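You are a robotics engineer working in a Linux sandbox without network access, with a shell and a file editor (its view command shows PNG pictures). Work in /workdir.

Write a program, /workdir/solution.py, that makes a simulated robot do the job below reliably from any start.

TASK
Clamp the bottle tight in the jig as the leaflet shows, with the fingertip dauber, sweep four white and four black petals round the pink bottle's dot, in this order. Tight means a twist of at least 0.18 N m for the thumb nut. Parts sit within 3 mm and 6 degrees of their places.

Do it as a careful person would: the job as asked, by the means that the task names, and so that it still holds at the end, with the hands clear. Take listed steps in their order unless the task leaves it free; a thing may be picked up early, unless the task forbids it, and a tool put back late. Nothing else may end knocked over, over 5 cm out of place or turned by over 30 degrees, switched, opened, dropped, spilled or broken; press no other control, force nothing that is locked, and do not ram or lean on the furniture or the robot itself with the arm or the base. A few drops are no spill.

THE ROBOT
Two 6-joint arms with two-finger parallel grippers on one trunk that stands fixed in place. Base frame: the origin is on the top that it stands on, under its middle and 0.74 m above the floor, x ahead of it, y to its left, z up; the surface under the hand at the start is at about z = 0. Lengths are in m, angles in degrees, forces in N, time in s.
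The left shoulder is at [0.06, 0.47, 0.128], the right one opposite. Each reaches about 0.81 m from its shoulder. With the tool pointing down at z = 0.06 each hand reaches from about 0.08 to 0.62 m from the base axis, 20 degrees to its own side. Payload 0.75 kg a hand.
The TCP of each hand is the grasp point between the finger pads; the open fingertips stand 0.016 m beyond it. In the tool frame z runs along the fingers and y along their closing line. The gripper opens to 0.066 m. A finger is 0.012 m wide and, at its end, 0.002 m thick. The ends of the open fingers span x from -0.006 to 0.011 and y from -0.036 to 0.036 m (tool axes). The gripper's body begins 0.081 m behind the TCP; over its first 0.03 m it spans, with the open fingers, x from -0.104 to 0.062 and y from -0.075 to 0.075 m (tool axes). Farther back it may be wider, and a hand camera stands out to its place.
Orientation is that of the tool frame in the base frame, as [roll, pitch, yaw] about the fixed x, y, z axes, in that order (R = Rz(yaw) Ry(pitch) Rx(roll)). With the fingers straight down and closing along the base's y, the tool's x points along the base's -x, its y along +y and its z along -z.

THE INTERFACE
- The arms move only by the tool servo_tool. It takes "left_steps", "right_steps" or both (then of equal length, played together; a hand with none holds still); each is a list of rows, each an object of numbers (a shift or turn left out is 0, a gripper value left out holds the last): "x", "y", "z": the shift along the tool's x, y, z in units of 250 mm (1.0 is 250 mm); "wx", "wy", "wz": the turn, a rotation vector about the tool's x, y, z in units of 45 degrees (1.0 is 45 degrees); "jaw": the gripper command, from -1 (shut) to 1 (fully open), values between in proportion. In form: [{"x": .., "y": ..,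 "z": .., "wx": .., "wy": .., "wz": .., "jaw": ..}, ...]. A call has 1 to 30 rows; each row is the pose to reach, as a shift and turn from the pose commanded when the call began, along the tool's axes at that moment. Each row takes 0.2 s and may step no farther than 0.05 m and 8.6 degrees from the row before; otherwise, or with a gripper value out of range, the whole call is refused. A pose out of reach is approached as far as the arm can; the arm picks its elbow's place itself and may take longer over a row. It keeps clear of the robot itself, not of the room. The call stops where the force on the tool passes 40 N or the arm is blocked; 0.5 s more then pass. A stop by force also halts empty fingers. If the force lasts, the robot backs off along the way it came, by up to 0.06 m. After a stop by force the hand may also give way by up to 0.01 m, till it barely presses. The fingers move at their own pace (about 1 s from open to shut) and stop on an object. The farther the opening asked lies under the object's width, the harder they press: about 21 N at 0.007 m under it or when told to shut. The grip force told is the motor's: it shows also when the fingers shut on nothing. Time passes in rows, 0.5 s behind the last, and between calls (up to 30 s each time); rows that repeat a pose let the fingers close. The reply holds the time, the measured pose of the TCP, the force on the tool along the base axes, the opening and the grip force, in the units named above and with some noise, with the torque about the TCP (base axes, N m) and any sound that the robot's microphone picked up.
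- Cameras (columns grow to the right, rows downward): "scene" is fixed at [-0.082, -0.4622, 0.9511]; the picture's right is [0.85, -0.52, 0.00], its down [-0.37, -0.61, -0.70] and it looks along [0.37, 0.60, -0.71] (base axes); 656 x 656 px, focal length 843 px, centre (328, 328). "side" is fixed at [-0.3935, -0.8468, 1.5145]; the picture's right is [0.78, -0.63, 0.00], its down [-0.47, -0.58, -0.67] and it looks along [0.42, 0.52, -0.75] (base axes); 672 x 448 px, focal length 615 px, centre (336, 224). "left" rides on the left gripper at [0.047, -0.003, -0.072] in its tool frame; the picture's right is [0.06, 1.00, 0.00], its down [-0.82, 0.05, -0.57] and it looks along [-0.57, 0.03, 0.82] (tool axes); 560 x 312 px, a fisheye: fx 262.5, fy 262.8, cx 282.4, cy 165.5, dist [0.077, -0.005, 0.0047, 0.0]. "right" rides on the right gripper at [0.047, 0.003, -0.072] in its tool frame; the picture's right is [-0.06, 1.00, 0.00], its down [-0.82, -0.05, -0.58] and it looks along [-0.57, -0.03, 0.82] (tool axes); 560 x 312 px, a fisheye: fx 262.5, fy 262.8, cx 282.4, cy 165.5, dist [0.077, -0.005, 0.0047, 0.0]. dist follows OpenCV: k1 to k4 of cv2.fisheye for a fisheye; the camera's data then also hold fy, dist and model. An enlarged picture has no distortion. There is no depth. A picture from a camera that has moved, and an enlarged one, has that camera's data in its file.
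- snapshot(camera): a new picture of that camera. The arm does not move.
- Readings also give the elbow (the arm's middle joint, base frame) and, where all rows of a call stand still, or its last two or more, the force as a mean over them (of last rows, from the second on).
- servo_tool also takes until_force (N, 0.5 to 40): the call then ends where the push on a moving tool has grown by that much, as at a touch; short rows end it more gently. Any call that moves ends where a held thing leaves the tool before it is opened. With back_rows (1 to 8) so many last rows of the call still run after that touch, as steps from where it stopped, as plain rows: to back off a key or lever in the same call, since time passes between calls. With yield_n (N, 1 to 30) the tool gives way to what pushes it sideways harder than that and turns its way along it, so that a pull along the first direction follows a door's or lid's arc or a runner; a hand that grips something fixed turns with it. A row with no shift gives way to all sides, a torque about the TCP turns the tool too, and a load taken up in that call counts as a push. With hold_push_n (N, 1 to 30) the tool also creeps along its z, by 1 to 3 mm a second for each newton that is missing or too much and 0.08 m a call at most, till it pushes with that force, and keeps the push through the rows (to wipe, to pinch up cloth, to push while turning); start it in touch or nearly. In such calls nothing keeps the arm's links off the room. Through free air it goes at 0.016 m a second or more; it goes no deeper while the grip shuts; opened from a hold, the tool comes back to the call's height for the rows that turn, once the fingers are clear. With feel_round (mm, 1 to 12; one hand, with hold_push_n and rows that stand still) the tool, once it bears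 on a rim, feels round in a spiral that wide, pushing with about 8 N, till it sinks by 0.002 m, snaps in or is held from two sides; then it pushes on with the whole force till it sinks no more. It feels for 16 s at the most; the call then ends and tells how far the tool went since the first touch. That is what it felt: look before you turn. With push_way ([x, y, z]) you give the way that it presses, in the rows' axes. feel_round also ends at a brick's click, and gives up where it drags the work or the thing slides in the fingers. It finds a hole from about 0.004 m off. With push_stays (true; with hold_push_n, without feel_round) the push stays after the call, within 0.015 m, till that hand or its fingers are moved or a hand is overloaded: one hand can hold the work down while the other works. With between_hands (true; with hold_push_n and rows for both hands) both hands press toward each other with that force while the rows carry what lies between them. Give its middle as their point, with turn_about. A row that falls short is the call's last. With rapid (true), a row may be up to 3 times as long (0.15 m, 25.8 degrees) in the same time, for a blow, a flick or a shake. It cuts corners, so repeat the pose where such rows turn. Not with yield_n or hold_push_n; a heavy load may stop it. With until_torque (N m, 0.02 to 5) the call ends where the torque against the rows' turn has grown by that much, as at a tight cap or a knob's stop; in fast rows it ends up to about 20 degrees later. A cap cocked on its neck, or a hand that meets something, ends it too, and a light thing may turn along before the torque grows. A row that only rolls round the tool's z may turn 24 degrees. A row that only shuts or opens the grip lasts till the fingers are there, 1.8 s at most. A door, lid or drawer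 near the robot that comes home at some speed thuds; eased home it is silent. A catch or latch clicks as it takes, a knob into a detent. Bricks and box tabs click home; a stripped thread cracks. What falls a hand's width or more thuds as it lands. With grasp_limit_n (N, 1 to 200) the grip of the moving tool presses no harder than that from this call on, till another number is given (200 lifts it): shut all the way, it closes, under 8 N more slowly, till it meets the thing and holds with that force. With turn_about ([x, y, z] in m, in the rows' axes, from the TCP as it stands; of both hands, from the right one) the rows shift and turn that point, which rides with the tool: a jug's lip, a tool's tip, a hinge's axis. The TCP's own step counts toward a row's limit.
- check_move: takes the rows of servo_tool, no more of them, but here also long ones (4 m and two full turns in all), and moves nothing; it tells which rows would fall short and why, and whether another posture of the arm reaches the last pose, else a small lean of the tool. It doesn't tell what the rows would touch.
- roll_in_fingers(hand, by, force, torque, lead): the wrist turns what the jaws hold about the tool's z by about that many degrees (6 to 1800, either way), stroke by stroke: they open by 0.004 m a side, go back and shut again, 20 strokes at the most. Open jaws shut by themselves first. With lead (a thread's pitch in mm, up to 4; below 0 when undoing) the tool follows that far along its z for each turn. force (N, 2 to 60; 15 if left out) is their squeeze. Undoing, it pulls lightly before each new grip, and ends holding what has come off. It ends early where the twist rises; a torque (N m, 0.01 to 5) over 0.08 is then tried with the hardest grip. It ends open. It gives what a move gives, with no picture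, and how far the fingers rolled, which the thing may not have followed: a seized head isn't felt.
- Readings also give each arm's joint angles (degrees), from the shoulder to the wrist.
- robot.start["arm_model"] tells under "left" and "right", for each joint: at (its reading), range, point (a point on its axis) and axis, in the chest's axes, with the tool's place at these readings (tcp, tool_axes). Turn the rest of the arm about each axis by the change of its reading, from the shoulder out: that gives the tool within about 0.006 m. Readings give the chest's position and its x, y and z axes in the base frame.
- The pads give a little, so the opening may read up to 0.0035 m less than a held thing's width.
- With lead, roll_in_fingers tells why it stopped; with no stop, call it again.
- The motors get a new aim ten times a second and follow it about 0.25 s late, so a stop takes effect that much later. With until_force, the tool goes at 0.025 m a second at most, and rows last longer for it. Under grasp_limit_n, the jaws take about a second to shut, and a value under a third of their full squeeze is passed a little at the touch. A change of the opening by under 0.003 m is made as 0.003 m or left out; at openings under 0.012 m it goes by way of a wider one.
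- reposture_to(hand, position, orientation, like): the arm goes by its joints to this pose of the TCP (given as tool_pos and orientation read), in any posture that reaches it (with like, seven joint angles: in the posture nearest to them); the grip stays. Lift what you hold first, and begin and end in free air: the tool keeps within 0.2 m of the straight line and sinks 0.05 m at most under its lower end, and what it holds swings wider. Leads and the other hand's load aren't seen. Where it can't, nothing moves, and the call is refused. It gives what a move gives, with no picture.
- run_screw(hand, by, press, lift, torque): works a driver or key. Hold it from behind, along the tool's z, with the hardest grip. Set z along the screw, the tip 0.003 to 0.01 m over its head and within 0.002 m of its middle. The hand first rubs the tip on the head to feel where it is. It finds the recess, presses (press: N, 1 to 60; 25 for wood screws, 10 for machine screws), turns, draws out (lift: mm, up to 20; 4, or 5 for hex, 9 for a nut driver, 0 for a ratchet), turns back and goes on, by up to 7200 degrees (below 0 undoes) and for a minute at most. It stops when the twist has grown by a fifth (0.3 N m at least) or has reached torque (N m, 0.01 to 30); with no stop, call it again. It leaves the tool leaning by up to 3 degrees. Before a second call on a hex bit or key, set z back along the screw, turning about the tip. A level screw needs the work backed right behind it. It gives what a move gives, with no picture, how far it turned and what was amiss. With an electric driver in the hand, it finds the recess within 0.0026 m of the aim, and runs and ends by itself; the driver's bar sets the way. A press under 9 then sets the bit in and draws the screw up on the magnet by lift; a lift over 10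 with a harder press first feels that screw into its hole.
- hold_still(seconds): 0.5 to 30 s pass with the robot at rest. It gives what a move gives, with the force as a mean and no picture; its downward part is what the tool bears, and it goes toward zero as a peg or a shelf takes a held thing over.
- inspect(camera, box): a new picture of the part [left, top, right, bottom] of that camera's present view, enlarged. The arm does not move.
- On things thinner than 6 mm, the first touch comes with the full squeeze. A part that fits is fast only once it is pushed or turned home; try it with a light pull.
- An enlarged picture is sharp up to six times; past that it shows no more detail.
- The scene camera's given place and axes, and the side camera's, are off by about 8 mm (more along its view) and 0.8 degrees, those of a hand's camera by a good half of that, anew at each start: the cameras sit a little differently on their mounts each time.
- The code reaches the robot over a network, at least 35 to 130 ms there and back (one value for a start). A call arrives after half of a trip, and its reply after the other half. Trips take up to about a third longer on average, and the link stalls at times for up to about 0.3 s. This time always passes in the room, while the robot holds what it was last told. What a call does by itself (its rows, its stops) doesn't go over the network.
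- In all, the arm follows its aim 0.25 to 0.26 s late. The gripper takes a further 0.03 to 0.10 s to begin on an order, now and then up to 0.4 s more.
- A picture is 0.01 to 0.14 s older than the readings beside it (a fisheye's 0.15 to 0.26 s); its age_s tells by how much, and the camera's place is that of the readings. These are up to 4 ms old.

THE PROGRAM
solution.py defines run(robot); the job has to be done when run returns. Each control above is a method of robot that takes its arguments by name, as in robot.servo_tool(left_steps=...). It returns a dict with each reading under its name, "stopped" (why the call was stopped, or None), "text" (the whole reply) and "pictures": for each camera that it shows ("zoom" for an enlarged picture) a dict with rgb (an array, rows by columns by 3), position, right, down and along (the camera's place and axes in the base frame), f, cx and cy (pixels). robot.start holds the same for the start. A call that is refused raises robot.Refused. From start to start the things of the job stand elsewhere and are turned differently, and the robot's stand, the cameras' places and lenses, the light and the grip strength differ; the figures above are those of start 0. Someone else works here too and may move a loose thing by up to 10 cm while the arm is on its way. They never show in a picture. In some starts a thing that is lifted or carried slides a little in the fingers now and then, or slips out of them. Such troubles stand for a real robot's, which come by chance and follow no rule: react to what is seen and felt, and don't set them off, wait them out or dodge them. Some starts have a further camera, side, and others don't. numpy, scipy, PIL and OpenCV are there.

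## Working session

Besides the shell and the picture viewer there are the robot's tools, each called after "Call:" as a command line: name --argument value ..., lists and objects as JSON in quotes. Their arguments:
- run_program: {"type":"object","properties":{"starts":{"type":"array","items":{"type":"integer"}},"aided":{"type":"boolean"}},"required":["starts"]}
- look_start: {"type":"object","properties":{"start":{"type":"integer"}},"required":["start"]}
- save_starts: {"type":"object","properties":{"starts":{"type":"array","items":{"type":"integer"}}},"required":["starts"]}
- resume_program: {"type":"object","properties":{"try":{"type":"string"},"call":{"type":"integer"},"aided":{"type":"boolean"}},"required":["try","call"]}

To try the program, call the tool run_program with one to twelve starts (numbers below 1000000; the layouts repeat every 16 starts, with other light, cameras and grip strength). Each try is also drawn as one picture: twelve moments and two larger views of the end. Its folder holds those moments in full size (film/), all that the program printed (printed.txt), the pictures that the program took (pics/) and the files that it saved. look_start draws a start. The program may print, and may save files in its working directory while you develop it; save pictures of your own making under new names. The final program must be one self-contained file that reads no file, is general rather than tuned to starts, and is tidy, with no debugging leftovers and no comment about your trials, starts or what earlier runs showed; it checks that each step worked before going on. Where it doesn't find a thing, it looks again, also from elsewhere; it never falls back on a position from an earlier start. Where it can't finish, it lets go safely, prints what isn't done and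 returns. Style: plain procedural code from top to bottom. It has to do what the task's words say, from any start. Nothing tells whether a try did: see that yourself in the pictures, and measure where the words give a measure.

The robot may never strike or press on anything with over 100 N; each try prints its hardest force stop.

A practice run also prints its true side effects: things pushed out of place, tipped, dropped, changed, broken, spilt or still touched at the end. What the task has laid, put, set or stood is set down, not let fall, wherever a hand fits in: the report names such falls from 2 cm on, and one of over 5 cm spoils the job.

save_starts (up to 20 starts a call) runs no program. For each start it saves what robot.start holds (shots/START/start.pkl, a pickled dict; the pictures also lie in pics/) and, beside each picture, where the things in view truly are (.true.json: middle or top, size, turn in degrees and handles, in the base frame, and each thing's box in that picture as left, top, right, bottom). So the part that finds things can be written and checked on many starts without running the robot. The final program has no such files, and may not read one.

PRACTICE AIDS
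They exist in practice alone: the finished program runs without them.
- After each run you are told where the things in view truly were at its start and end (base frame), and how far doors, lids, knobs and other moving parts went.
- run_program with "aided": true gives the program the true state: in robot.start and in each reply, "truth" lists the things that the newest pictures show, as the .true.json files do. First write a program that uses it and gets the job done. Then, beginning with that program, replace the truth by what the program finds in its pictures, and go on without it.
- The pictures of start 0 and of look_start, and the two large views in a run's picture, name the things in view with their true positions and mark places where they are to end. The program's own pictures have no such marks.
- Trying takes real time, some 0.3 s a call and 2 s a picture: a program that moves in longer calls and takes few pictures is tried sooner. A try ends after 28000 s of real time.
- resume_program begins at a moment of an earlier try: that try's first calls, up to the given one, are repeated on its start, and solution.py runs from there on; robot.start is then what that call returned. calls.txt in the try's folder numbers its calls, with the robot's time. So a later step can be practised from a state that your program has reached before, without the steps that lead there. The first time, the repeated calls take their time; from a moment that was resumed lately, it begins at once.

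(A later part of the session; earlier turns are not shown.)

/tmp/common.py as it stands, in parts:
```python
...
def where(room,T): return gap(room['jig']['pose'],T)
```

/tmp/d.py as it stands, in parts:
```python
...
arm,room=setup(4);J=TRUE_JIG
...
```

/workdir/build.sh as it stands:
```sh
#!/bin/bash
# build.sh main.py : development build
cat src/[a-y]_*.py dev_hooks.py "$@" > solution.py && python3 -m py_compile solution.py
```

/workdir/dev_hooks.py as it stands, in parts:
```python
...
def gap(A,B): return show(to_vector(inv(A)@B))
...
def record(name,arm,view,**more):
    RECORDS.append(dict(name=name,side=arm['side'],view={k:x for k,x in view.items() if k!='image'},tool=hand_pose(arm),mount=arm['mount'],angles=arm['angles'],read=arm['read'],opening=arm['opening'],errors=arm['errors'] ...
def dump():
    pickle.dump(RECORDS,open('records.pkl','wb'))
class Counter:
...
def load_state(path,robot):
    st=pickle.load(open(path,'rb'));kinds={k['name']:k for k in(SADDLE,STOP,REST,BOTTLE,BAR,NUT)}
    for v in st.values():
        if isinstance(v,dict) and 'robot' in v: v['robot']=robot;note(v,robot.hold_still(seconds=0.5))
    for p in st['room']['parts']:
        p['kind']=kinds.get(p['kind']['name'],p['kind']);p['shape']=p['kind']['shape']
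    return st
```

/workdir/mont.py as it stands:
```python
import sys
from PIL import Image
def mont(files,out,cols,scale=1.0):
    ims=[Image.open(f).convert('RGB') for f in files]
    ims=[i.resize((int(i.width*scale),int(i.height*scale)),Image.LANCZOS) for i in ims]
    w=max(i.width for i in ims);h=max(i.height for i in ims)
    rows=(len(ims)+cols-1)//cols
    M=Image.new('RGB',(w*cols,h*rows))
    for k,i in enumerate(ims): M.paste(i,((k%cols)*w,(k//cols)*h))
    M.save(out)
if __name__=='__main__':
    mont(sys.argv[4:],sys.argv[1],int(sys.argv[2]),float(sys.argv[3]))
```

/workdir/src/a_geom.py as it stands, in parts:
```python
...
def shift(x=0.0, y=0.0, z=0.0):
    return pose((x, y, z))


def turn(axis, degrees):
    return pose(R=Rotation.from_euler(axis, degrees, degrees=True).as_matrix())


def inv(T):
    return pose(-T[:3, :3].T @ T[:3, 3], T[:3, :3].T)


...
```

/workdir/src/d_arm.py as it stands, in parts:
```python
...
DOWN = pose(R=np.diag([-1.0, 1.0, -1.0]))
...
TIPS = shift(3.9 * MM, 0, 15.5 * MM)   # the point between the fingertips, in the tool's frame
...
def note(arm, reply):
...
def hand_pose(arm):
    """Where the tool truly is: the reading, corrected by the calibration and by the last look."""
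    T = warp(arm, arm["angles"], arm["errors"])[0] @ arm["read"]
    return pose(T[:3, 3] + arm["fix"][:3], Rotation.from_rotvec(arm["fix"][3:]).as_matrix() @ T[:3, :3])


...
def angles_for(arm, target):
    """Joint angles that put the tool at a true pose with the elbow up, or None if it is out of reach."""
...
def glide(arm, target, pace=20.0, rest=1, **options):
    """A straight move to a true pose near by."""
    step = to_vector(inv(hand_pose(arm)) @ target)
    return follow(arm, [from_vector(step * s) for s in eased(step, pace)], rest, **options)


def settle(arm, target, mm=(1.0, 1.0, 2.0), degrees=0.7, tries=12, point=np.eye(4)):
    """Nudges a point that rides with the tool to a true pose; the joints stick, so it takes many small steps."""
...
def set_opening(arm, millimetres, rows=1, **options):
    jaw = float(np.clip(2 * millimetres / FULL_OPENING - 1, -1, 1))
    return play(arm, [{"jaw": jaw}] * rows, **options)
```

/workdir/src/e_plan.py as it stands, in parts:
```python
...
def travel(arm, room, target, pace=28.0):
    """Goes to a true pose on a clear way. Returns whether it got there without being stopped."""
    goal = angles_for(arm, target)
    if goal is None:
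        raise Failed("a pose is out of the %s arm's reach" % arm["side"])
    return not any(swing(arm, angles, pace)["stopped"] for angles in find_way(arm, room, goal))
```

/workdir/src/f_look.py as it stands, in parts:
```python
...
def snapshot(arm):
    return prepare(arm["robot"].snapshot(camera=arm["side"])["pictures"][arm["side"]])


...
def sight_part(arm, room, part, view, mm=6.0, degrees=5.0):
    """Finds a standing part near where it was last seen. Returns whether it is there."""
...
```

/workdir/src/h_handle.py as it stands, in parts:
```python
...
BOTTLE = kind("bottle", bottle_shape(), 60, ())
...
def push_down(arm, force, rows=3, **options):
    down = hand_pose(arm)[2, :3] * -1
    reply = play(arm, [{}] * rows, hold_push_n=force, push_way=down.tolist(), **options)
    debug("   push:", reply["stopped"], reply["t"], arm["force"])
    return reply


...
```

Call:
run_program --starts '[0]' --aided true

```text
start 0: the program ran to its end; ended at 401 s after 225 calls; force stops 7, the hardest at 44 N; side effects: none; picture: runs/011_start0/film.png
truly, at the start (base frame, m): bottle saddle middle [0.499, 0.213, 0.023], turned 6.0 degrees; end stop middle [0.43, 0.485, 0.043], turned -90.0 degrees; bottle saddle middle [0.304, 0.399, 0.023], turned 152.0 degrees; end stop middle [0.43, 0.385, 0.043], turned -90.0 degrees; neck rest middle [0.177, 0.31, 0.037], turned -140.0 degrees; clamp bar middle [0.203, 0.471, 0.007], turned 158.0 degrees; pink bottle middle [0.43, 0.1, 0.04], turned 0.0 degrees; thumb nut middle [0.361, 0.246, 0.009], turned -58.0 degrees; thumb nut middle [0.463, 0.581, 0.009], turned -14.0 degrees; fingertip dauber middle [0.432, -0.125, 0.05], turned -90.0 degrees; drying rack middle [0.28, -0.285, 0.014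], turned -90.0 degrees; resin palette middle [0.445, -0.273, 0.008], turned 82.0 degrees; drying rack leaflet middle [0.624, -0.335, 0.133], turned -90.0 degrees
truly, at the end (base frame, m): bottle saddle middle [0.275, 0.005, 0.029], turned 90.0 degrees; end stop middle [0.271, -0.044, 0.05], turned -90.0 degrees; bottle saddle middle [0.275, 0.095, 0.029], turned 90.0 degrees; end stop middle [0.275, 0.264, 0.045], turned -90.0 degrees; neck rest middle [0.276, 0.2, 0.055], turned -90.0 degrees; clamp bar middle [0.203, 0.471, 0.007], turned 158.0 degrees; pink bottle middle [0.43, 0.1, 0.04], turned 0.0 degrees; thumb nut middle [0.361, 0.246, 0.009], turned -58.0 degrees; thumb nut middle [0.463, 0.581, 0.009], turned -14.0 degrees; fingertip dauber middle [0.432, -0.125, 0.05], turned -90.0 degrees; drying rack middle [0.28, -0.285, 0.014], turned -90.0 degrees; jig leaflet middle [0.629, 0.128, 0.133], turned -89.0 degrees; resin palette middle [0.445, -0.273, 0.008], turned 82.0 degrees; drying rack leaflet middle [0.624, -0.335, 0.133], turned -90.0 degrees
9 -0.17]
   push: None 315.6 [-2.08  0.63 10.55]
pushed [-0.72  2.38  1.68  0.76  0.58 -0.16]
   push: None 319.2 [-1.8   0.49 10.87]
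pushed [-0.82  2.28  1.68  0.77  0.68 -0.15]
   push: None 322.8 [-2.03  0.68 10.64]
pushed [-0.82  2.19  1.57  0.77  0.68 -0.15]
   push: None 326.4 [-2.11  0.76 10.71]
pushed [-0.82  2.19  1.57  0.77  0.68 -0.15]
   push: None 329.9 [-2.02  0.99 10.76]
pushed [-0.83  2.06  1.57  0.76  0.68 -0.15]
   push: None 333.5 [-2.46  1.06 10.58]
pushed [-0.83  2.16  1.58  0.86  0.68 -0.05]
   push: None 337.1 [-2.54  1.28 10.6 ]
pushed [-0.82  2.18  1.58  0.86  0.68 -0.06]
   push: None 340.7 [-2.56  1.21 10.76]
pushed [-0.82  2.08  1.58  0.86  0.68 -0.06]
load match 0.92 of 105 [ 0.71 -1.11  0.15 -0.91 -1.79 -0.31]
   [k041]
jig match 0.98 of 199 [ 0.11  0.28  0.78  0.16 -0.11  0.07]
   [k042]
seen [-0.15  0.86  0.92  0.1  -1.   -0.46]
end stop match 0.96 of 134 [-0.4   0.85  0.78  0.35 -0.12  0.28]
   [k043]
STATE rest90 after call 192
===== neck rest 90
grasp [  5.95 180.     1.    20.     0.  ]
way out after 6
way out after 1
way with 1 vias; gaps [ 9.72 20.   20.  ]
neck rest match 0.98 of 283 [ 1.39  0.64  0.82  0.07 -0.28 -0.53]
   [k044]
neck rest match 0.99 of 261 [-0.17 -0.06  0.08  0.09 -0.13 -0.02]
   [k045]
settled True [-0.35  0.99  0.12 -0.06 -0.09 -0.27]
closed 19.3 21.0
load match 0.98 of 232 [-0.98 -0.18  1.04  0.49  0.51  0.06]
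   [k046]
load match 1.00 of 230 [-0.31 -0.31 -0.14 -0.23  0.2  -0.03]
   [k047]
way out after 11
way out after 1
way with 3 vias; gaps [10.16 18.51 11.02 20.   20.  ]
load match 1.00 of 230 [-0.09 -0.14 -0.21 -0.06  0.06  0.1 ]
   [k048]
jig match 0.96 of 236 [-0.83  0.61  0.09  0.09 -0.24 -0.1 ]
   [k049]
lined up True [  0.1   -0.08 110.39  -0.02  -0.04   0.01]
load match 1.00 of 231 [ 0.13 -0.06 -0.04 -0.05 -0.13 -0.03]
   [k050]
jig match 0.97 of 230 [ 0.18  0.07 -0.11  0.03  0.03  0.12]
   [k051]
lined up True [  0.08   0.55 107.71   0.18  -0.09  -0.02]
   push: None 390.1 [ 0.09 -1.68  3.02]
felt [-1.29 -0.7  29.39  0.66  0.28 -0.03]
   push: None 393.7 [ 0.49 -3.71  3.73]
pushed [-1.23 -0.37  2.47  0.94  0.48  0.25]
   push: None 397.3 [ 0.48 -3.16  9.95]
pushed [-1.61 -0.43  0.89  1.02  0.49  0.4 ]
load match 0.99 of 215 [ 0.44 -0.48  0.08 -0.63 -0.32 -0.22]
   [k052]
jig match 0.98 of 254 [ 0.21 -0.83  0.31 -0.1   0.23 -0.02]
   [k053]
seen [-0.58 -0.19  0.65  0.29 -0.06  0.16]
neck rest match 0.95 of 248 [-0.23  0.16  0.23  0.09 -0.28  0.16]
   [k054]
STATE bottle after call 225
```

```bash
cd /workdir; grep -v '^   \[k\|way out\|^jig match' $(ls -d runs/*/ | tail -1)printed.txt | cut -c1-170
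```

```text
jig by scene 0.996268656716418 [278.99 111.15  -0.  ] 0.2851302742449301
159 jig views
errors [-1.18  0.36 -0.23  2.98 -1.19 -0.99 -0.06 -0.1  -0.64 -0.08 -4.03  3.83 -0.23]
STATE saddle-105 after call 28
===== saddle -105
grasp [  6.73   0.     0.     0.   -14.  ]
saddle match 0.92 of 276 [ 0.53 -1.78  0.52 -0.79 -0.24 -0.01]
saddle match 0.92 of 266 [ 0.3   0.54  1.17 -0.06  0.    0.36]
settled True [ 0.63  0.07  0.8   0.11  0.05 -0.04]
closed 11.2 21.3
load match 0.93 of 196 [-0.99 -0.8   0.88 -1.19 -0.55  0.54]
load match 0.96 of 198 [-0.33 -0.06 -0.32 -0.02  0.34  0.02]
way with 2 vias; gaps [19.07 13.8  20.   20.  ]
load match 0.95 of 193 [0.24 0.26 0.17 0.25 0.18 0.02]
lined up True [ 0.75  0.05 17.6  -0.25 -0.28 -0.31]
load match 0.96 of 190 [-0.24  0.16 -0.09  0.33  0.07 -0.11]
lined up True [-0.39 -0.29 15.09  0.07  0.03  0.18]
   push: stopped in row 3 (left hand): it sank and bears again, or is held from two sides; the commanded pose is now the measured one 113.3 [-0.45  0.21  7.73]
felt [-0.31 -0.61 -0.04  0.64  0.37  0.33]
load match 0.96 of 173 [-0.61 -0.2  -0.27 -0.48  0.16 -0.44]
seen [-1.12 -0.17 -0.02  0.25  0.44 -0.14]
saddle match 0.88 of 198 [ 0.18 -0.07  0.14  0.01 -0.25  0.05]
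STATE saddle-15 after call 64
===== saddle -15
grasp [1.47 0.   0.   0.   0.  ]
way with 1 vias; gaps [13.06 20.   20.  ]
saddle match 0.95 of 226 [-2.08  0.55 -0.48 -0.08  0.03  0.35]
saddle match 0.94 of 220 [ 0.26  0.28  0.71 -0.05  0.06  0.04]
settled True [-0.05  0.36 -0.19  0.19  0.04  0.22]
closed 10.9 21.1
load match 0.96 of 228 [ 0.07  0.25  1.27  0.74 -0.12  0.11]
load match 0.96 of 228 [-0.1  -0.08 -0.07 -0.16  0.06 -0.06]
way with 1 vias; gaps [20. 20. 20.]
load match 0.98 of 230 [ 0.22 -0.07  0.18 -0.16 -0.16  0.02]
lined up True [ 0.35  0.07 17.73 -0.05 -0.02 -0.13]
load match 0.97 of 227 [ 0.41  0.41  0.6   0.55 -0.21  0.16]
lined up True [ 0.42  0.05 15.43  0.31 -0.18 -0.09]
   push: None 165.8 [-1.47 -3.27  8.1 ]
felt [-0.6   0.35  0.46  1.3  -0.28 -0.26]
load match 0.96 of 186 [-0.74 -0.44  0.06 -0.27  0.51  0.1 ]
seen [-1.38 -0.22  0.05  0.98  0.24 -0.19]
saddle match 0.96 of 151 [-0.28 -0.11  0.01 -0.29 -0.27 -0.15]
STATE stop-154 after call 91
===== end stop -154
grasp [  0.69 180.     0.     0.     0.  ]
way with 1 vias; gaps [ 9.77 20.   15.24]
end stop match 0.85 of 138 [-0.93 -2.13  1.34 -0.38 -0.06  0.07]
end stop match 0.97 of 106 [ 1.08  1.07  1.78  0.7  -0.01  0.27]
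settled True [-0.15  0.37 -0.46 -0.31 -0.13 -0.02]
closed 11.2 21.0
load match 0.98 of 110 [ 0.56 -0.35  0.36 -0.59 -1.13 -0.11]
load match 0.97 of 152 [-2.33 -0.01  0.15  0.22  1.93 -0.08]
way with 2 vias; gaps [11. 20. 20. 20.]
load match 1.00 of 152 [-0.56  0.5   0.77  0.36  1.01  0.43]
lined up True [ 0.23 -0.86 19.21 -0.25 -0.12  0.01]
load match 0.98 of 151 [1.61 0.69 0.14 0.48 0.12 0.57]
lined up True [ 0.25  0.44 14.21 -0.   -0.11 -0.11]
   push: stopped in row 3 (left hand): it sank and bears again, or is held from two sides; the commanded pose is now the measured one 212.7 [-2.71  1.15  7.45]
felt [ 9.18  1.36  3.86 -1.42 -0.72 -0.77]
   push: None 216.3 [ 3.72 -9.72  9.59]
pushed [ 9.11  2.04  3.82 -0.82 -0.53 -0.6 ]
   push: None 219.9 [ 3.12 -7.94 10.48]
pushed [ 9.01  2.04  3.82 -0.82 -0.53 -0.59]
   push: None 223.4 [ 2.27 -6.4  10.58]
pushed [ 9.    2.22  3.83 -0.72 -0.53 -0.59]
   push: None 227.0 [ 1.96 -5.45 10.69]
pushed [ 9.01  2.24  3.84 -0.72 -0.53 -0.59]
   push: None 230.6 [ 1.84 -4.44 10.54]
pushed [ 9.    2.34  3.84 -0.62 -0.53 -0.58]
   push: None 234.2 [ 1.25 -3.85 10.6 ]
pushed [ 8.89  2.33  3.83 -0.62 -0.53 -0.57]
   push: None 237.8 [ 0.92 -2.94 10.49]
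pushed [ 8.9   2.37  3.89 -0.61 -0.52 -0.58]
   push: None 241.3 [ 0.74 -2.38 10.51]
pushed [ 8.89  2.35  3.89 -0.61 -0.52 -0.57]
load match 0.47 of 109 [-0.06 -0.14  1.77 -0.39  1.36 -0.15]
seen [ 8.89  2.35  3.89 -0.61 -0.52 -0.57]
end stop match 0.64 of 128 [ 1.46 -3.03 -2.18 -0.88  0.07  0.23]
STATE stop154 after call 130
===== end stop 154
grasp [  0.59 180.     0.     0.     0.  ]
way with 0 vias; gaps [ 4.92 20.  ]
swing stopped: stopped in row 7 (left hand): the force on the tool passed its limit at 40 N (the readings are from after the stop); the commanded pose is now the measured
end stop match 0.00 of 0 [0. 0. 0. 0. 0. 0.]
end stop match 0.98 of 109 [ 0.19 -0.58  3.23  0.48 -0.04  0.53]
settled True [-0.17  0.97 -0.19 -0.23  0.07  0.  ]
closed 10.9 20.7
load match 0.99 of 120 [-2.03 -0.83  0.47 -0.12  0.41 -0.1 ]
load match 0.99 of 154 [-1.26 -0.1   0.64 -0.12  1.58  0.05]
way with 1 vias; gaps [12.25 20.   20.  ]
load match 1.00 of 156 [ 2.11 -0.03 -3.64 -0.04 -3.3  -0.05]
lined up True [ 0.29 -0.68 19.8   0.   -0.01 -0.1 ]
load match 0.96 of 155 [ 1.98  0.87  0.3   0.62 -0.39  0.67]
lined up False [ 1.17 -0.32 14.28 -0.19 -0.28 -0.2 ]
   push: stopped in row 3 (left hand): it sank and bears again, or is held from two sides; the commanded pose is now the measured one 312.0 [-2.84 -1.58  7.96]
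felt [-0.69  0.61  1.9   0.47  0.29 -0.17]
   push: None 315.6 [-2.08  0.63 10.55]
pushed [-0.72  2.38  1.68  0.76  0.58 -0.16]
   push: None 319.2 [-1.8   0.49 10.87]
pushed [-0.82  2.28  1.68  0.77  0.68 -0.15]
   push: None 322.8 [-2.03  0.68 10.64]
pushed [-0.82  2.19  1.57  0.77  0.68 -0.15]
   push: None 326.4 [-2.11  0.76 10.71]
pushed [-0.82  2.19  1.57  0.77  0.68 -0.15]
   push: None 329.9 [-2.02  0.99 10.76]
pushed [-0.83  2.06  1.57  0.76  0.68 -0.15]
   push: None 333.5 [-2.46  1.06 10.58]
pushed [-0.83  2.16  1.58  0.86  0.68 -0.05]
   push: None 337.1 [-2.54  1.28 10.6 ]
pushed [-0.82  2.18  1.58  0.86  0.68 -0.06]
   push: None 340.7 [-2.56  1.21 10.76]
pushed [-0.82  2.08  1.58  0.86  0.68 -0.06]
load match 0.92 of 105 [ 0.71 -1.11  0.15 -0.91 -1.79 -0.31]
seen [-0.15  0.86  0.92  0.1  -1.   -0.46]
end stop match 0.96 of 134 [-0.4   0.85  0.78  0.35 -0.12  0.28]
STATE rest90 after call 192
===== neck rest 90
grasp [  5.95 180.     1.    20.     0.  ]
way with 1 vias; gaps [ 9.72 20.   20.  ]
neck rest match 0.98 of 283 [ 1.39  0.64  0.82  0.07 -0.28 -0.53]
neck rest match 0.99 of 261 [-0.17 -0.06  0.08  0.09 -0.13 -0.02]
settled True [-0.35  0.99  0.12 -0.06 -0.09 -0.27]
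closed 19.3 21.0
load match 0.98 of 232 [-0.98 -0.18  1.04  0.49  0.51  0.06]
load match 1.00 of 230 [-0.31 -0.31 -0.14 -0.23  0.2  -0.03]
way with 3 vias; gaps [10.16 18.51 11.02 20.   20.  ]
load match 1.00 of 230 [-0.09 -0.14 -0.21 -0.06  0.06  0.1 ]
lined up True [  0.1   -0.08 110.39  -0.02  -0.04   0.01]
load match 1.00 of 231 [ 0.13 -0.06 -0.04 -0.05 -0.13 -0.03]
lined up True [  0.08   0.55 107.71   0.18  -0.09  -0.02]
   push: None 390.1 [ 0.09 -1.68  3.02]
felt [-1.29 -0.7  29.39  0.66  0.28 -0.03]
   push: None 393.7 [ 0.49 -3.71  3.73]
pushed [-1.23 -0.37  2.47  0.94  0.48  0.25]
   push: None 397.3 [ 0.48 -3.16  9.95]
pushed [-1.61 -0.43  0.89  1.02  0.49  0.4 ]
load match 0.99 of 215 [ 0.44 -0.48  0.08 -0.63 -0.32 -0.22]
seen [-0.58 -0.19  0.65  0.29 -0.06  0.16]
neck rest match 0.95 of 248 [-0.23  0.16  0.23  0.09 -0.28  0.16]
STATE bottle after call 225
```

```bash
cd /workdir && ls -la --time-style=full-iso runs/011_start0 | head -12; grep -n -i 'stop\|limit' runs/011_start0/calls.txt | cut -c1-260 | head -20; sed -n 100,140p runs/011_start0/calls.txt | cut -c1-200; ls runs/011_start0/*.jpg | sed -n 22,36p
```

```text
total 13956
drwxr-xr-x  4 agent agent    4096 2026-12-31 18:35:44.574441991 +0000 .
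drwxr-xr-x 19 agent agent    4096 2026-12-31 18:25:54.610417107 +0000 ..
-rw-r--r--  1 agent agent    4905 1970-01-01 00:00:00.000000000 +0000 calls.txt
drwxr-xr-x  2 agent agent    4096 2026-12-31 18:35:44.554441990 +0000 film
-rw-r--r--  1 agent agent 1268113 1970-01-01 00:00:00.000000000 +0000 film.png
-rw-r--r--  1 agent agent  151862 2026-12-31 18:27:31.310421186 +0000 k001_part.jpg
-rw-r--r--  1 agent agent  144261 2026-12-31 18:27:36.634421410 +0000 k002_part.jpg
-rw-r--r--  1 agent agent  137318 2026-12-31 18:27:43.710421709 +0000 k003_load.jpg
-rw-r--r--  1 agent agent  139661 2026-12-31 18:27:48.022421891 +0000 k004_load.jpg
-rw-r--r--  1 agent agent  142436 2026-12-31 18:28:04.698422594 +0000 k005_load.jpg
-rw-r--r--  1 agent agent  147333 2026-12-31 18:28:04.831765773 +0000 k006_both.jpg
100 185.3 s servo_tool
101 186.7 s servo_tool
102 186.8 s snapshot
103 189.0 s servo_tool
104 189.1 s snapshot
105 193.1 s servo_tool
106 196.9 s servo_tool
107 200.5 s servo_tool
108 200.6 s snapshot
109 201.9 s servo_tool
110 202.7 s servo_tool
111 203.5 s servo_tool
112 204.3 s servo_tool
113 204.4 s snapshot
114 205.7 s servo_tool
115 206.4 s servo_tool
116 207.3 s servo_tool
117 208.1 s servo_tool
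118 212.7 s servo_tool
119 216.3 s servo_tool
120 219.9 s servo_tool
121 223.4 s servo_tool
122 227.0 s servo_tool
123 230.6 s servo_tool
124 234.2 s servo_tool
125 237.8 s servo_tool
126 241.3 s servo_tool
127 241.4 s snapshot
128 243.2 s servo_tool
129 245.2 s servo_tool
130 245.3 s snapshot
131 247.2 s servo_tool
132 249.4 s servo_tool
133 249.5 s snapshot
134 250.8 s servo_tool
135 252.1 s servo_tool
136 253.5 s servo_tool
137 254.9 s servo_tool
138 256.3 s servo_tool
139 257.6 s servo_tool
140 261.4 s servo_tool
runs/011_start0/k022_part.jpg
runs/011_start0/k023_part.jpg
runs/011_start0/k024_part.jpg
runs/011_start0/k025_load.jpg
runs/011_start0/k026_load.jpg
runs/011_start0/k027_load.jpg
runs/011_start0/k028_both.jpg
runs/011_start0/k029_load.jpg
runs/011_start0/k030_both.jpg
runs/011_start0/k031_load.jpg
runs/011_start0/k032_part.jpg
runs/011_start0/k033_part.jpg
runs/011_start0/k034_part.jpg
runs/011_start0/k035_load.jpg
runs/011_start0/k036_load.jpg
```

```bash
cd /workdir/runs/011_start0 && python3 ../../mont.py /tmp/m.png 3 0.6 k023_part.jpg k024_part.jpg k026_load.jpg k030_both.jpg k031_load.jpg k032_part.jpg k033_part.jpg k034_part.jpg k040_both.jpg
```

```text
(no output)
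```

View /tmp/m.png

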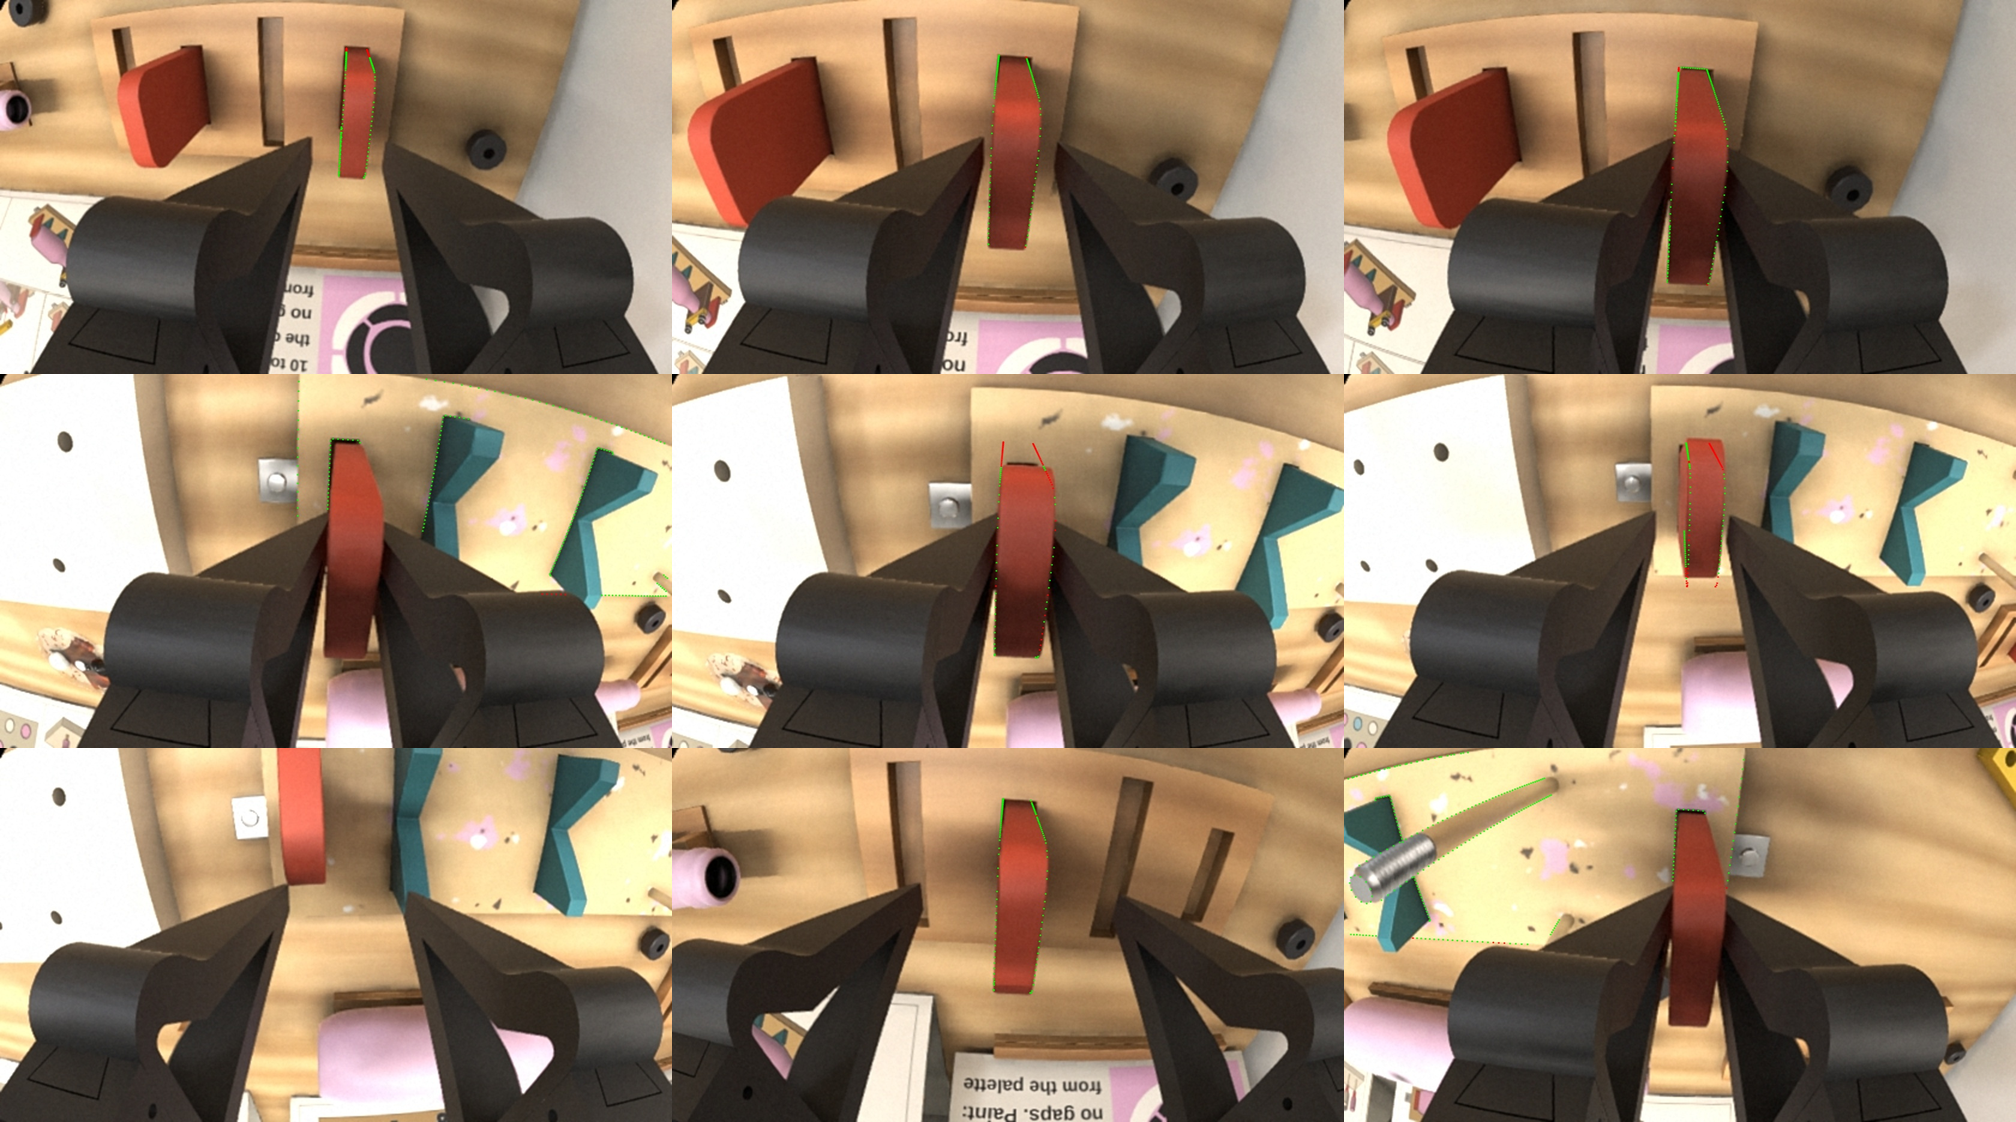

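```bash
cd /workdir/runs/011_start0 && python3 - <<'E'
from PIL import Image
fs=['k025_load','k026_load','k027_load','k029_load','k035_load','k036_load','k037_load','k039_load']
M=Image.new('RGB',(8*240,1000))
for k,f in enumerate(fs):
    M.paste(Image.open(f+'.jpg').crop((530,60,650,560)).resize((240,1000),Image.LANCZOS),(240*k,0))
M.save('/tmp/m.png')
E
```

```text
(no output)
```

View /tmp/m.png

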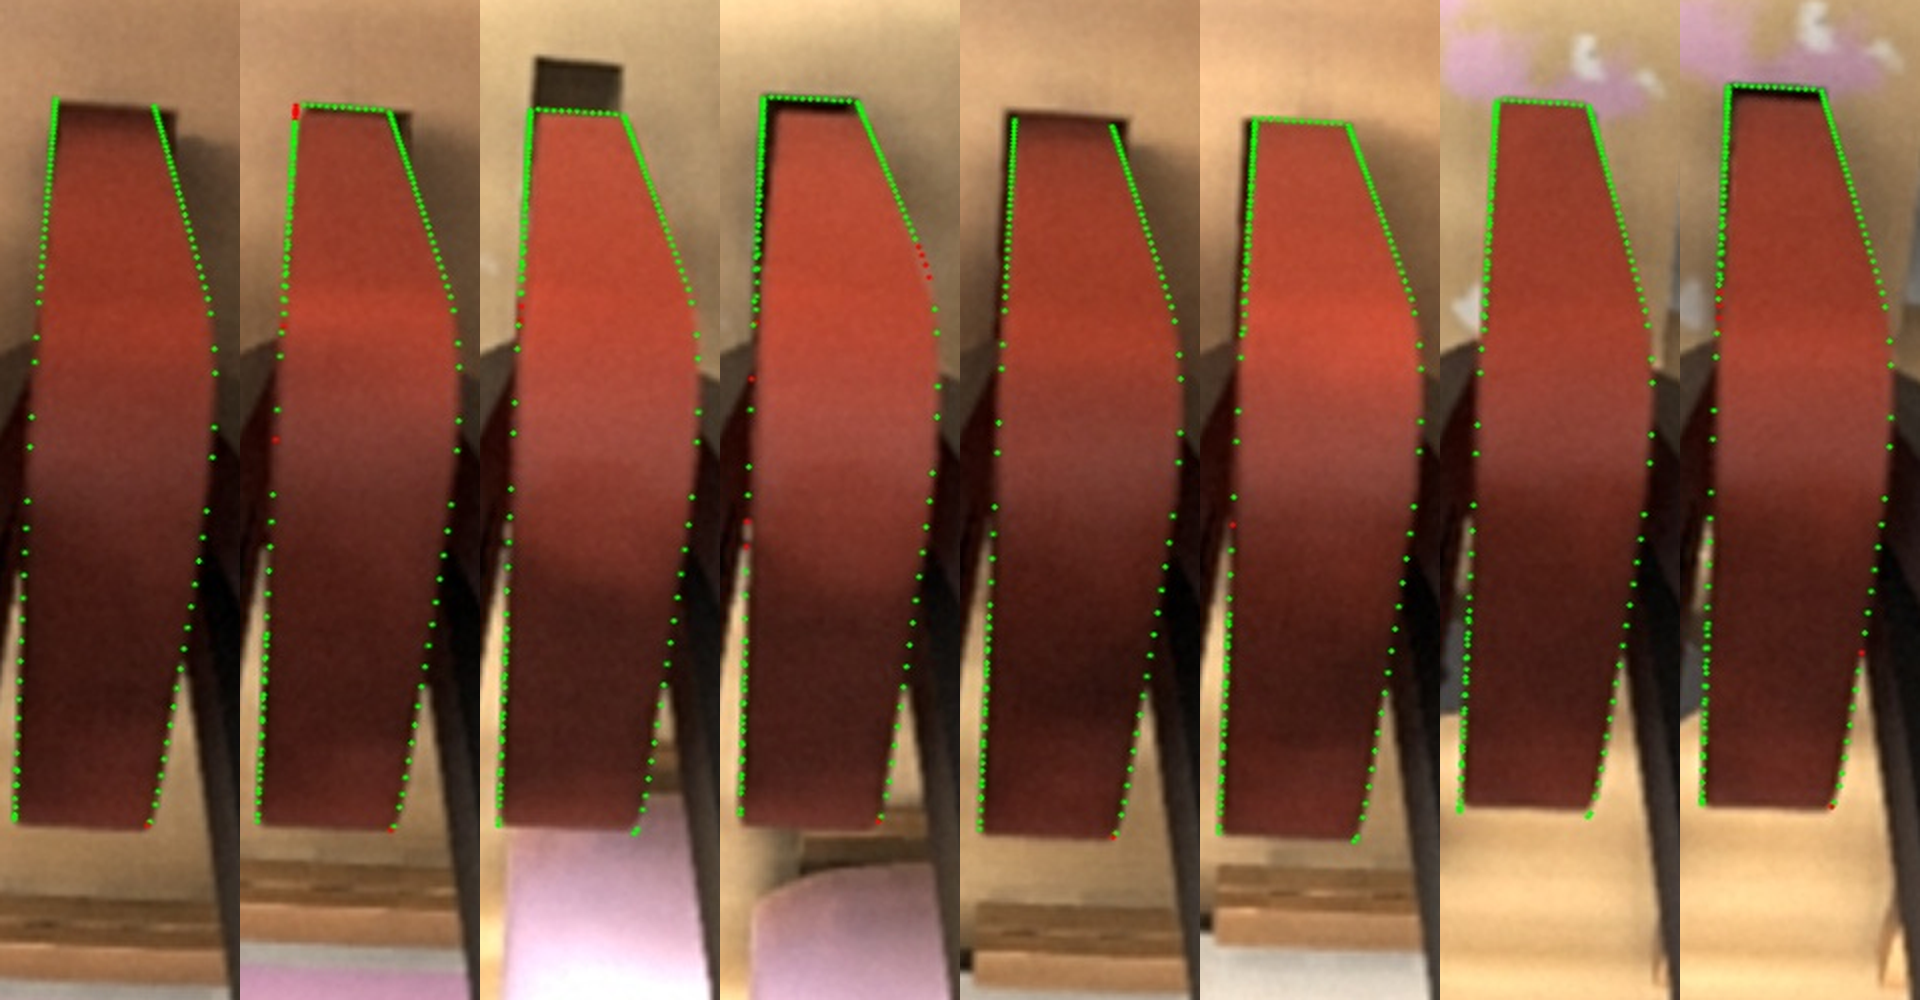

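```bash
cd /workdir && ls -la --time-style=full-iso runs/011_start0/k054* && cat > /tmp/x6.py <<'E'
def run(robot):
    robot=Counter(robot)
    st=load_state('/workdir/runs/011_start0/state_bottle.pkl',robot);left,room=st['left'],st['room'];J=room['jig']['pose']
    try:
        b=[p for p in room['parts'] if p['kind'] is BOTTLE][0]
        glide(left,shift(z=0.04)@hand_pose(left))
        set_opening(left,66,3)
        # camera on the body's side
        grip=shift(0,0.017,-0.008)@turn('z',90)@DOWN@inv(TIPS)
        print(angles_for(left,b['pose']@grip),angles_for(left,J@shift(0,0,.072)@grip))
        travel(left,room,shift(z=0.12)@b['pose']@grip)
        v=snapshot(left);record('bottle',left,v);sight_part(left,room,b,v);print(where(room,b['pose']))
        settle(left,shift(z=0.055)@b['pose']@grip,(2,1.5,5),1.0)
        v=snapshot(left);record('bottle',left,v);sight_part(left,room,b,v,3,2);print(where(room,b['pose']))
        glide(left,shift(z=0.02)@b['pose']@grip,8)
        print(settle(left,b['pose']@grip,(1.5,1,1.5),1.0),gap(b['pose']@grip,hand_pose(left)))
        v=snapshot(left);record('bottle',left,v);sight_part(left,room,b,v,2,1);print(where(room,b['pose']))
        note(left,robot.hold_still(seconds=0.5));print('force',left['force'],left['reply']['left_moment'])
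        left['grip']=inv(hand_pose(left))@b['pose']
        set_opening(left,0,3);print('closed',left['opening'],left['reply']['left_grip_force']);left['load']=b
        for k in range(4):
            r=glide(left,shift(z=0.015)@hand_pose(left),4);note(left,robot.hold_still(seconds=0.5))
            print(r['stopped'],'force',left['force'],left['reply']['left_moment'],left['opening'],where(room,hand_pose(left)))
            v=snapshot(left);record('bottle',left,v)
            p=robot.snapshot(camera='scene');print([t for t in p['truth'] if 'pink' in t['name']])
    except Failed as e: print('FAILED',e)
    finally: dump()
E
./build.sh tools/common.py /tmp/x6.py
```

```text
-rw-r--r-- 1 agent agent 142356 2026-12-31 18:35:20.362440970 +0000 runs/011_start0/k054_part.jpg
```

Call:
resume_program --try "011_start0" --call 225 --aided true

```text
start 0: the program ran to its end; ended at 433 s after 32 calls; force stops 7, the hardest at 44 N; side effects: jig bottle is still touched; picture: runs/012_start0/film.png
truly, at the start (base frame, m): bottle saddle middle [0.499, 0.213, 0.023], turned 6.0 degrees; end stop middle [0.43, 0.485, 0.043], turned -90.0 degrees; bottle saddle middle [0.304, 0.399, 0.023], turned 152.0 degrees; end stop middle [0.43, 0.385, 0.043], turned -90.0 degrees; neck rest middle [0.177, 0.31, 0.037], turned -140.0 degrees; clamp bar middle [0.203, 0.471, 0.007], turned 158.0 degrees; pink bottle middle [0.43, 0.1, 0.04], turned 0.0 degrees; thumb nut middle [0.361, 0.246, 0.009], turned -58.0 degrees; thumb nut middle [0.463, 0.581, 0.009], turned -14.0 degrees; fingertip dauber middle [0.432, -0.125, 0.05], turned -90.0 degrees; drying rack middle [0.28, -0.285, 0.014], turned -90.0 degrees; resin palette middle [0.445, -0.273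, 0.008], turned 82.0 degrees; drying rack leaflet middle [0.624, -0.335, 0.133], turned -90.0 degrees
truly, at the end (base frame, m): bottle saddle middle [0.275, 0.005, 0.029], turned 90.0 degrees; end stop middle [0.271, -0.044, 0.05], turned -90.0 degrees; bottle saddle middle [0.275, 0.095, 0.029], turned 90.0 degrees; end stop middle [0.275, 0.264, 0.045], turned -90.0 degrees; neck rest middle [0.276, 0.2, 0.055], turned -90.0 degrees; clamp bar middle [0.203, 0.471, 0.007], turned 158.0 degrees; pink bottle middle [0.426, 0.097, 0.073], turned 2.0 degrees; thumb nut middle [0.361, 0.246, 0.009], turned -58.0 degrees; thumb nut middle [0.463, 0.581, 0.009], turned -14.0 degrees; fingertip dauber middle [0.432, -0.125, 0.05], turned -90.0 degrees; jig leaflet middle [0.629, 0.128, 0.133], turned -89.0 degrees; drying rack middle [0.28, -0.285, 0.014], turned -90.0 degrees; resin palette middle [0.445, -0.273, 0.008], turned 82.0 degrees; drying rack leaflet middle [0.624, -0.335, 0.133], turned -90.0 degrees
[ 44.09  37.09  69.73  -2.95  75.09 134.2 ] [ 58.08  14.94  99.77  -2.97  67.15 148.19]
bottle match 0.94 of 156 [ 1.13  1.95  4.43  0.1   0.   -0.06]
   [k001]
[156.13  -8.05  44.43   0.1    0.    -0.06]
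bottle match 0.94 of 158 [-0.91 -0.84 -1.26  0.01  0.   -0.19]
   [k002]
[155.22  -8.88  43.17   0.1    0.    -0.25]
True [-1.1  -0.54 -0.87 -0.09 -0.08 -0.35]
bottle match 0.97 of 146 [ 1.02  0.89 -1.2  -0.17 -0.    0.13]
   [k003]
[156.24  -7.99  41.97  -0.07   0.    -0.12]
force [ 0.92 -0.7   2.97] [0.13, 0.21, 0.02]
closed 60.8 21.3
None force [-5.54  5.88 -4.33] [-0.14, -0.11, 0.05] 60.5 [ 153.73   14.69   55.21 -126.98  127.3     2.07]
[{'name': 'pink bottle', 'centre': [0.428, 0.101, 0.044], 'size': [0.071, 0.071, 0.29], 'yaw': 1.0, 'tilt': 88, 'foot_top_z': [0.002, 0.086]}]
None force [-1.6   2.3  -6.29] [-0.14, -0.19, 0.07] 60.199999999999996 [ 152.7    15.07   62.8  -126.98  127.23    3.31]
[{'name': 'pink bottle', 'centre': [0.427, 0.101, 0.051], 'size': [0.071, 0.071, 0.29], 'yaw': 1.0, 'tilt': 84, 'foot_top_z': [0.0, 0.101]}]
None force [ 1.01 -0.85 -8.11] [-0.1, -0.2, 0.04] 59.9 [ 151.87   14.37   73.87 -126.71  127.4     4.3 ]
[{'name': 'pink bottle', 'centre': [0.426, 0.099, 0.06], 'size': [0.071, 0.071, 0.29], 'yaw': 1.0, 'tilt': 80, 'foot_top_z': [-0.002, 0.122]}]
None force [ 1.76 -1.47 -7.8 ] [-0.03, -0.22, 0.03] 59.1 [ 151.87   13.12   88.28 -126.47  127.67    4.3 ]
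[{'name': 'pink bottle', 'centre': [0.426, 0.097, 0.073], 'size': [0.071, 0.071, 0.29], 'yaw': 2.0, 'tilt': 74, 'foot_top_z': [-0.003, 0.148]}]
```

```bash
cd /workdir; ls -d runs/*/ | tail -1; grep -v '^   \[k\|way out\|^jig match' $(ls -d runs/*/ | tail -1)printed.txt | cut -c1-220
```

```text
runs/012_start0/
[ 44.09  37.09  69.73  -2.95  75.09 134.2 ] [ 58.08  14.94  99.77  -2.97  67.15 148.19]
bottle match 0.94 of 156 [ 1.13  1.95  4.43  0.1   0.   -0.06]
[156.13  -8.05  44.43   0.1    0.    -0.06]
bottle match 0.94 of 158 [-0.91 -0.84 -1.26  0.01  0.   -0.19]
[155.22  -8.88  43.17   0.1    0.    -0.25]
True [-1.1  -0.54 -0.87 -0.09 -0.08 -0.35]
bottle match 0.97 of 146 [ 1.02  0.89 -1.2  -0.17 -0.    0.13]
[156.24  -7.99  41.97  -0.07   0.    -0.12]
force [ 0.92 -0.7   2.97] [0.13, 0.21, 0.02]
closed 60.8 21.3
None force [-5.54  5.88 -4.33] [-0.14, -0.11, 0.05] 60.5 [ 153.73   14.69   55.21 -126.98  127.3     2.07]
[{'name': 'pink bottle', 'centre': [0.428, 0.101, 0.044], 'size': [0.071, 0.071, 0.29], 'yaw': 1.0, 'tilt': 88, 'foot_top_z': [0.002, 0.086]}]
None force [-1.6   2.3  -6.29] [-0.14, -0.19, 0.07] 60.199999999999996 [ 152.7    15.07   62.8  -126.98  127.23    3.31]
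[{'name': 'pink bottle', 'centre': [0.427, 0.101, 0.051], 'size': [0.071, 0.071, 0.29], 'yaw': 1.0, 'tilt': 84, 'foot_top_z': [0.0, 0.101]}]
None force [ 1.01 -0.85 -8.11] [-0.1, -0.2, 0.04] 59.9 [ 151.87   14.37   73.87 -126.71  127.4     4.3 ]
[{'name': 'pink bottle', 'centre': [0.426, 0.099, 0.06], 'size': [0.071, 0.071, 0.29], 'yaw': 1.0, 'tilt': 80, 'foot_top_z': [-0.002, 0.122]}]
None force [ 1.76 -1.47 -7.8 ] [-0.03, -0.22, 0.03] 59.1 [ 151.87   13.12   88.28 -126.47  127.67    4.3 ]
[{'name': 'pink bottle', 'centre': [0.426, 0.097, 0.073], 'size': [0.071, 0.071, 0.29], 'yaw': 2.0, 'tilt': 74, 'foot_top_z': [-0.003, 0.148]}]
```

```bash
cd /workdir && python3 mont.py /tmp/m.png 2 0.7 runs/012_start0/k001_part.jpg runs/012_start0/k003_part.jpg && cat > /tmp/x6.py <<'E'
def truth(robot,name):
    p=robot.snapshot(camera='scene');print('   TRUTH',[(t['centre'],t['yaw'],t['tilt']) for t in p['truth'] if name in t['name']])
def run(robot):
    robot=Counter(robot)
    st=load_state('/workdir/runs/011_start0/state_bottle.pkl',robot);left,room=st['left'],st['room'];J=room['jig']['pose']
    try:
        b=[p for p in room['parts'] if p['kind'] is BOTTLE][0]
        glide(left,shift(z=0.04)@hand_pose(left))
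        set_opening(left,66,3)
        grip=shift(0,-0.038,0.012)@turn('z',90)@DOWN@inv(TIPS)
        travel(left,room,shift(z=0.10)@b['pose']@grip)
        v=snapshot(left);record('bottle',left,v);sight_part(left,room,b,v);print(where(room,b['pose']))
        settle(left,shift(z=0.035)@b['pose']@grip,(2,1.5,5),1.0)
        v=snapshot(left);record('bottle',left,v);sight_part(left,room,b,v,3,2);print(where(room,b['pose']))
        print(settle(left,shift(z=0.008)@b['pose']@grip,(1.5,0.7,1.5),0.7),gap(b['pose']@grip,hand_pose(left)))
        push_down(left,14,10);print(gap(b['pose']@grip,hand_pose(left)),left['opening'])
        left['grip']=inv(hand_pose(left))@b['pose']
        set_opening(left,0,3);print('closed',left['opening'],left['reply']['left_grip_force'],gap(b['pose']@grip,hand_pose(left)));left['load']=b
        for k in range(4):
            r=glide(left,shift(z=0.018)@hand_pose(left),4);note(left,robot.hold_still(seconds=0.5))
            print(r['stopped'],'force',left['force'],left['reply']['left_moment'],left['opening'],where(room,hand_pose(left)@left['grip']))
            v=snapshot(left);record('bottle',left,v);truth(robot,'pink')
        for k in range(3):
            note(left,robot.hold_still(seconds=8));print(left['opening']);truth(robot,'pink')
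    except Failed as e: print('FAILED',e)
    finally: dump()
E
./build.sh tools/common.py /tmp/x6.py
```

```text
(no output)
```

Call:
resume_program --try "011_start0" --call 225 --aided true

```text
start 0: the program ran to its end; ended at 405 s after 3 calls; force stops 0; side effects: none; picture: runs/013_start0/film.png
truly, at the start (base frame, m): bottle saddle middle [0.499, 0.213, 0.023], turned 6.0 degrees; end stop middle [0.43, 0.485, 0.043], turned -90.0 degrees; bottle saddle middle [0.304, 0.399, 0.023], turned 152.0 degrees; end stop middle [0.43, 0.385, 0.043], turned -90.0 degrees; neck rest middle [0.177, 0.31, 0.037], turned -140.0 degrees; clamp bar middle [0.203, 0.471, 0.007], turned 158.0 degrees; pink bottle middle [0.43, 0.1, 0.04], turned 0.0 degrees; thumb nut middle [0.361, 0.246, 0.009], turned -58.0 degrees; thumb nut middle [0.463, 0.581, 0.009], turned -14.0 degrees; fingertip dauber middle [0.432, -0.125, 0.05], turned -90.0 degrees; drying rack middle [0.28, -0.285, 0.014], turned -90.0 degrees; resin palette middle [0.445, -0.273, 0.008], turned 82.0 degrees; drying rack leaflet middle [0.624, -0.335, 0.133], turned -90.0 degrees
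truly, at the end (base frame, m): bottle saddle middle [0.275, 0.005, 0.029], turned 90.0 degrees; end stop middle [0.271, -0.044, 0.05], turned -90.0 degrees; bottle saddle middle [0.275, 0.095, 0.029], turned 90.0 degrees; end stop middle [0.275, 0.264, 0.045], turned -90.0 degrees; neck rest middle [0.276, 0.2, 0.055], turned -90.0 degrees; clamp bar middle [0.203, 0.471, 0.007], turned 158.0 degrees; pink bottle middle [0.43, 0.1, 0.04], turned 0.0 degrees; thumb nut middle [0.361, 0.246, 0.009], turned -58.0 degrees; thumb nut middle [0.463, 0.581, 0.009], turned -14.0 degrees; fingertip dauber middle [0.432, -0.125, 0.05], turned -90.0 degrees; drying rack middle [0.28, -0.285, 0.014], turned -90.0 degrees; jig leaflet middle [0.629, 0.128, 0.133], turned -89.0 degrees; resin palette middle [0.445, -0.273, 0.008], turned 82.0 degrees; drying rack leaflet middle [0.624, -0.335, 0.133], turned -90.0 degrees
FAILED a pose is out of the left arm's reach
```

View /tmp/m.png

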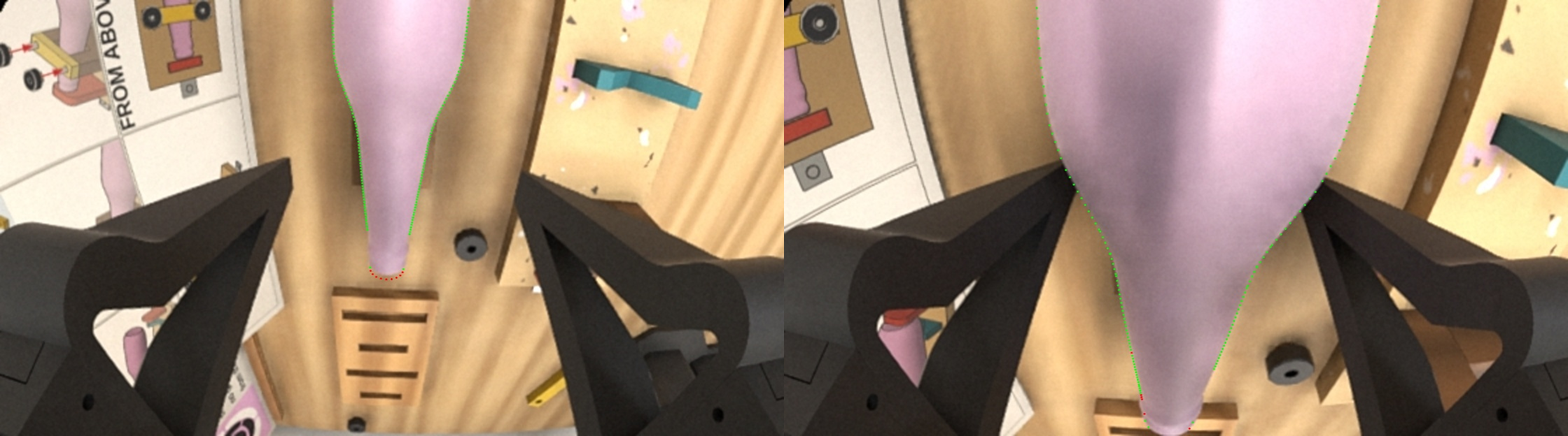

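```bash
cd /workdir && sed -i 's/shift(z=0.10)@b/shift(z=0.055)@b/; s/shift(z=0.035)@b/shift(z=0.028)@b/; s/glide(left,shift(z=0.018)@hand_pose(left),4)/glide(left,shift(-0.001*k,0.001*k,0.018)@hand_pose(left),4)/' /tmp/x6.py && ./build.sh tools/common.py /tmp/x6.py
```

```text
(no output)
```

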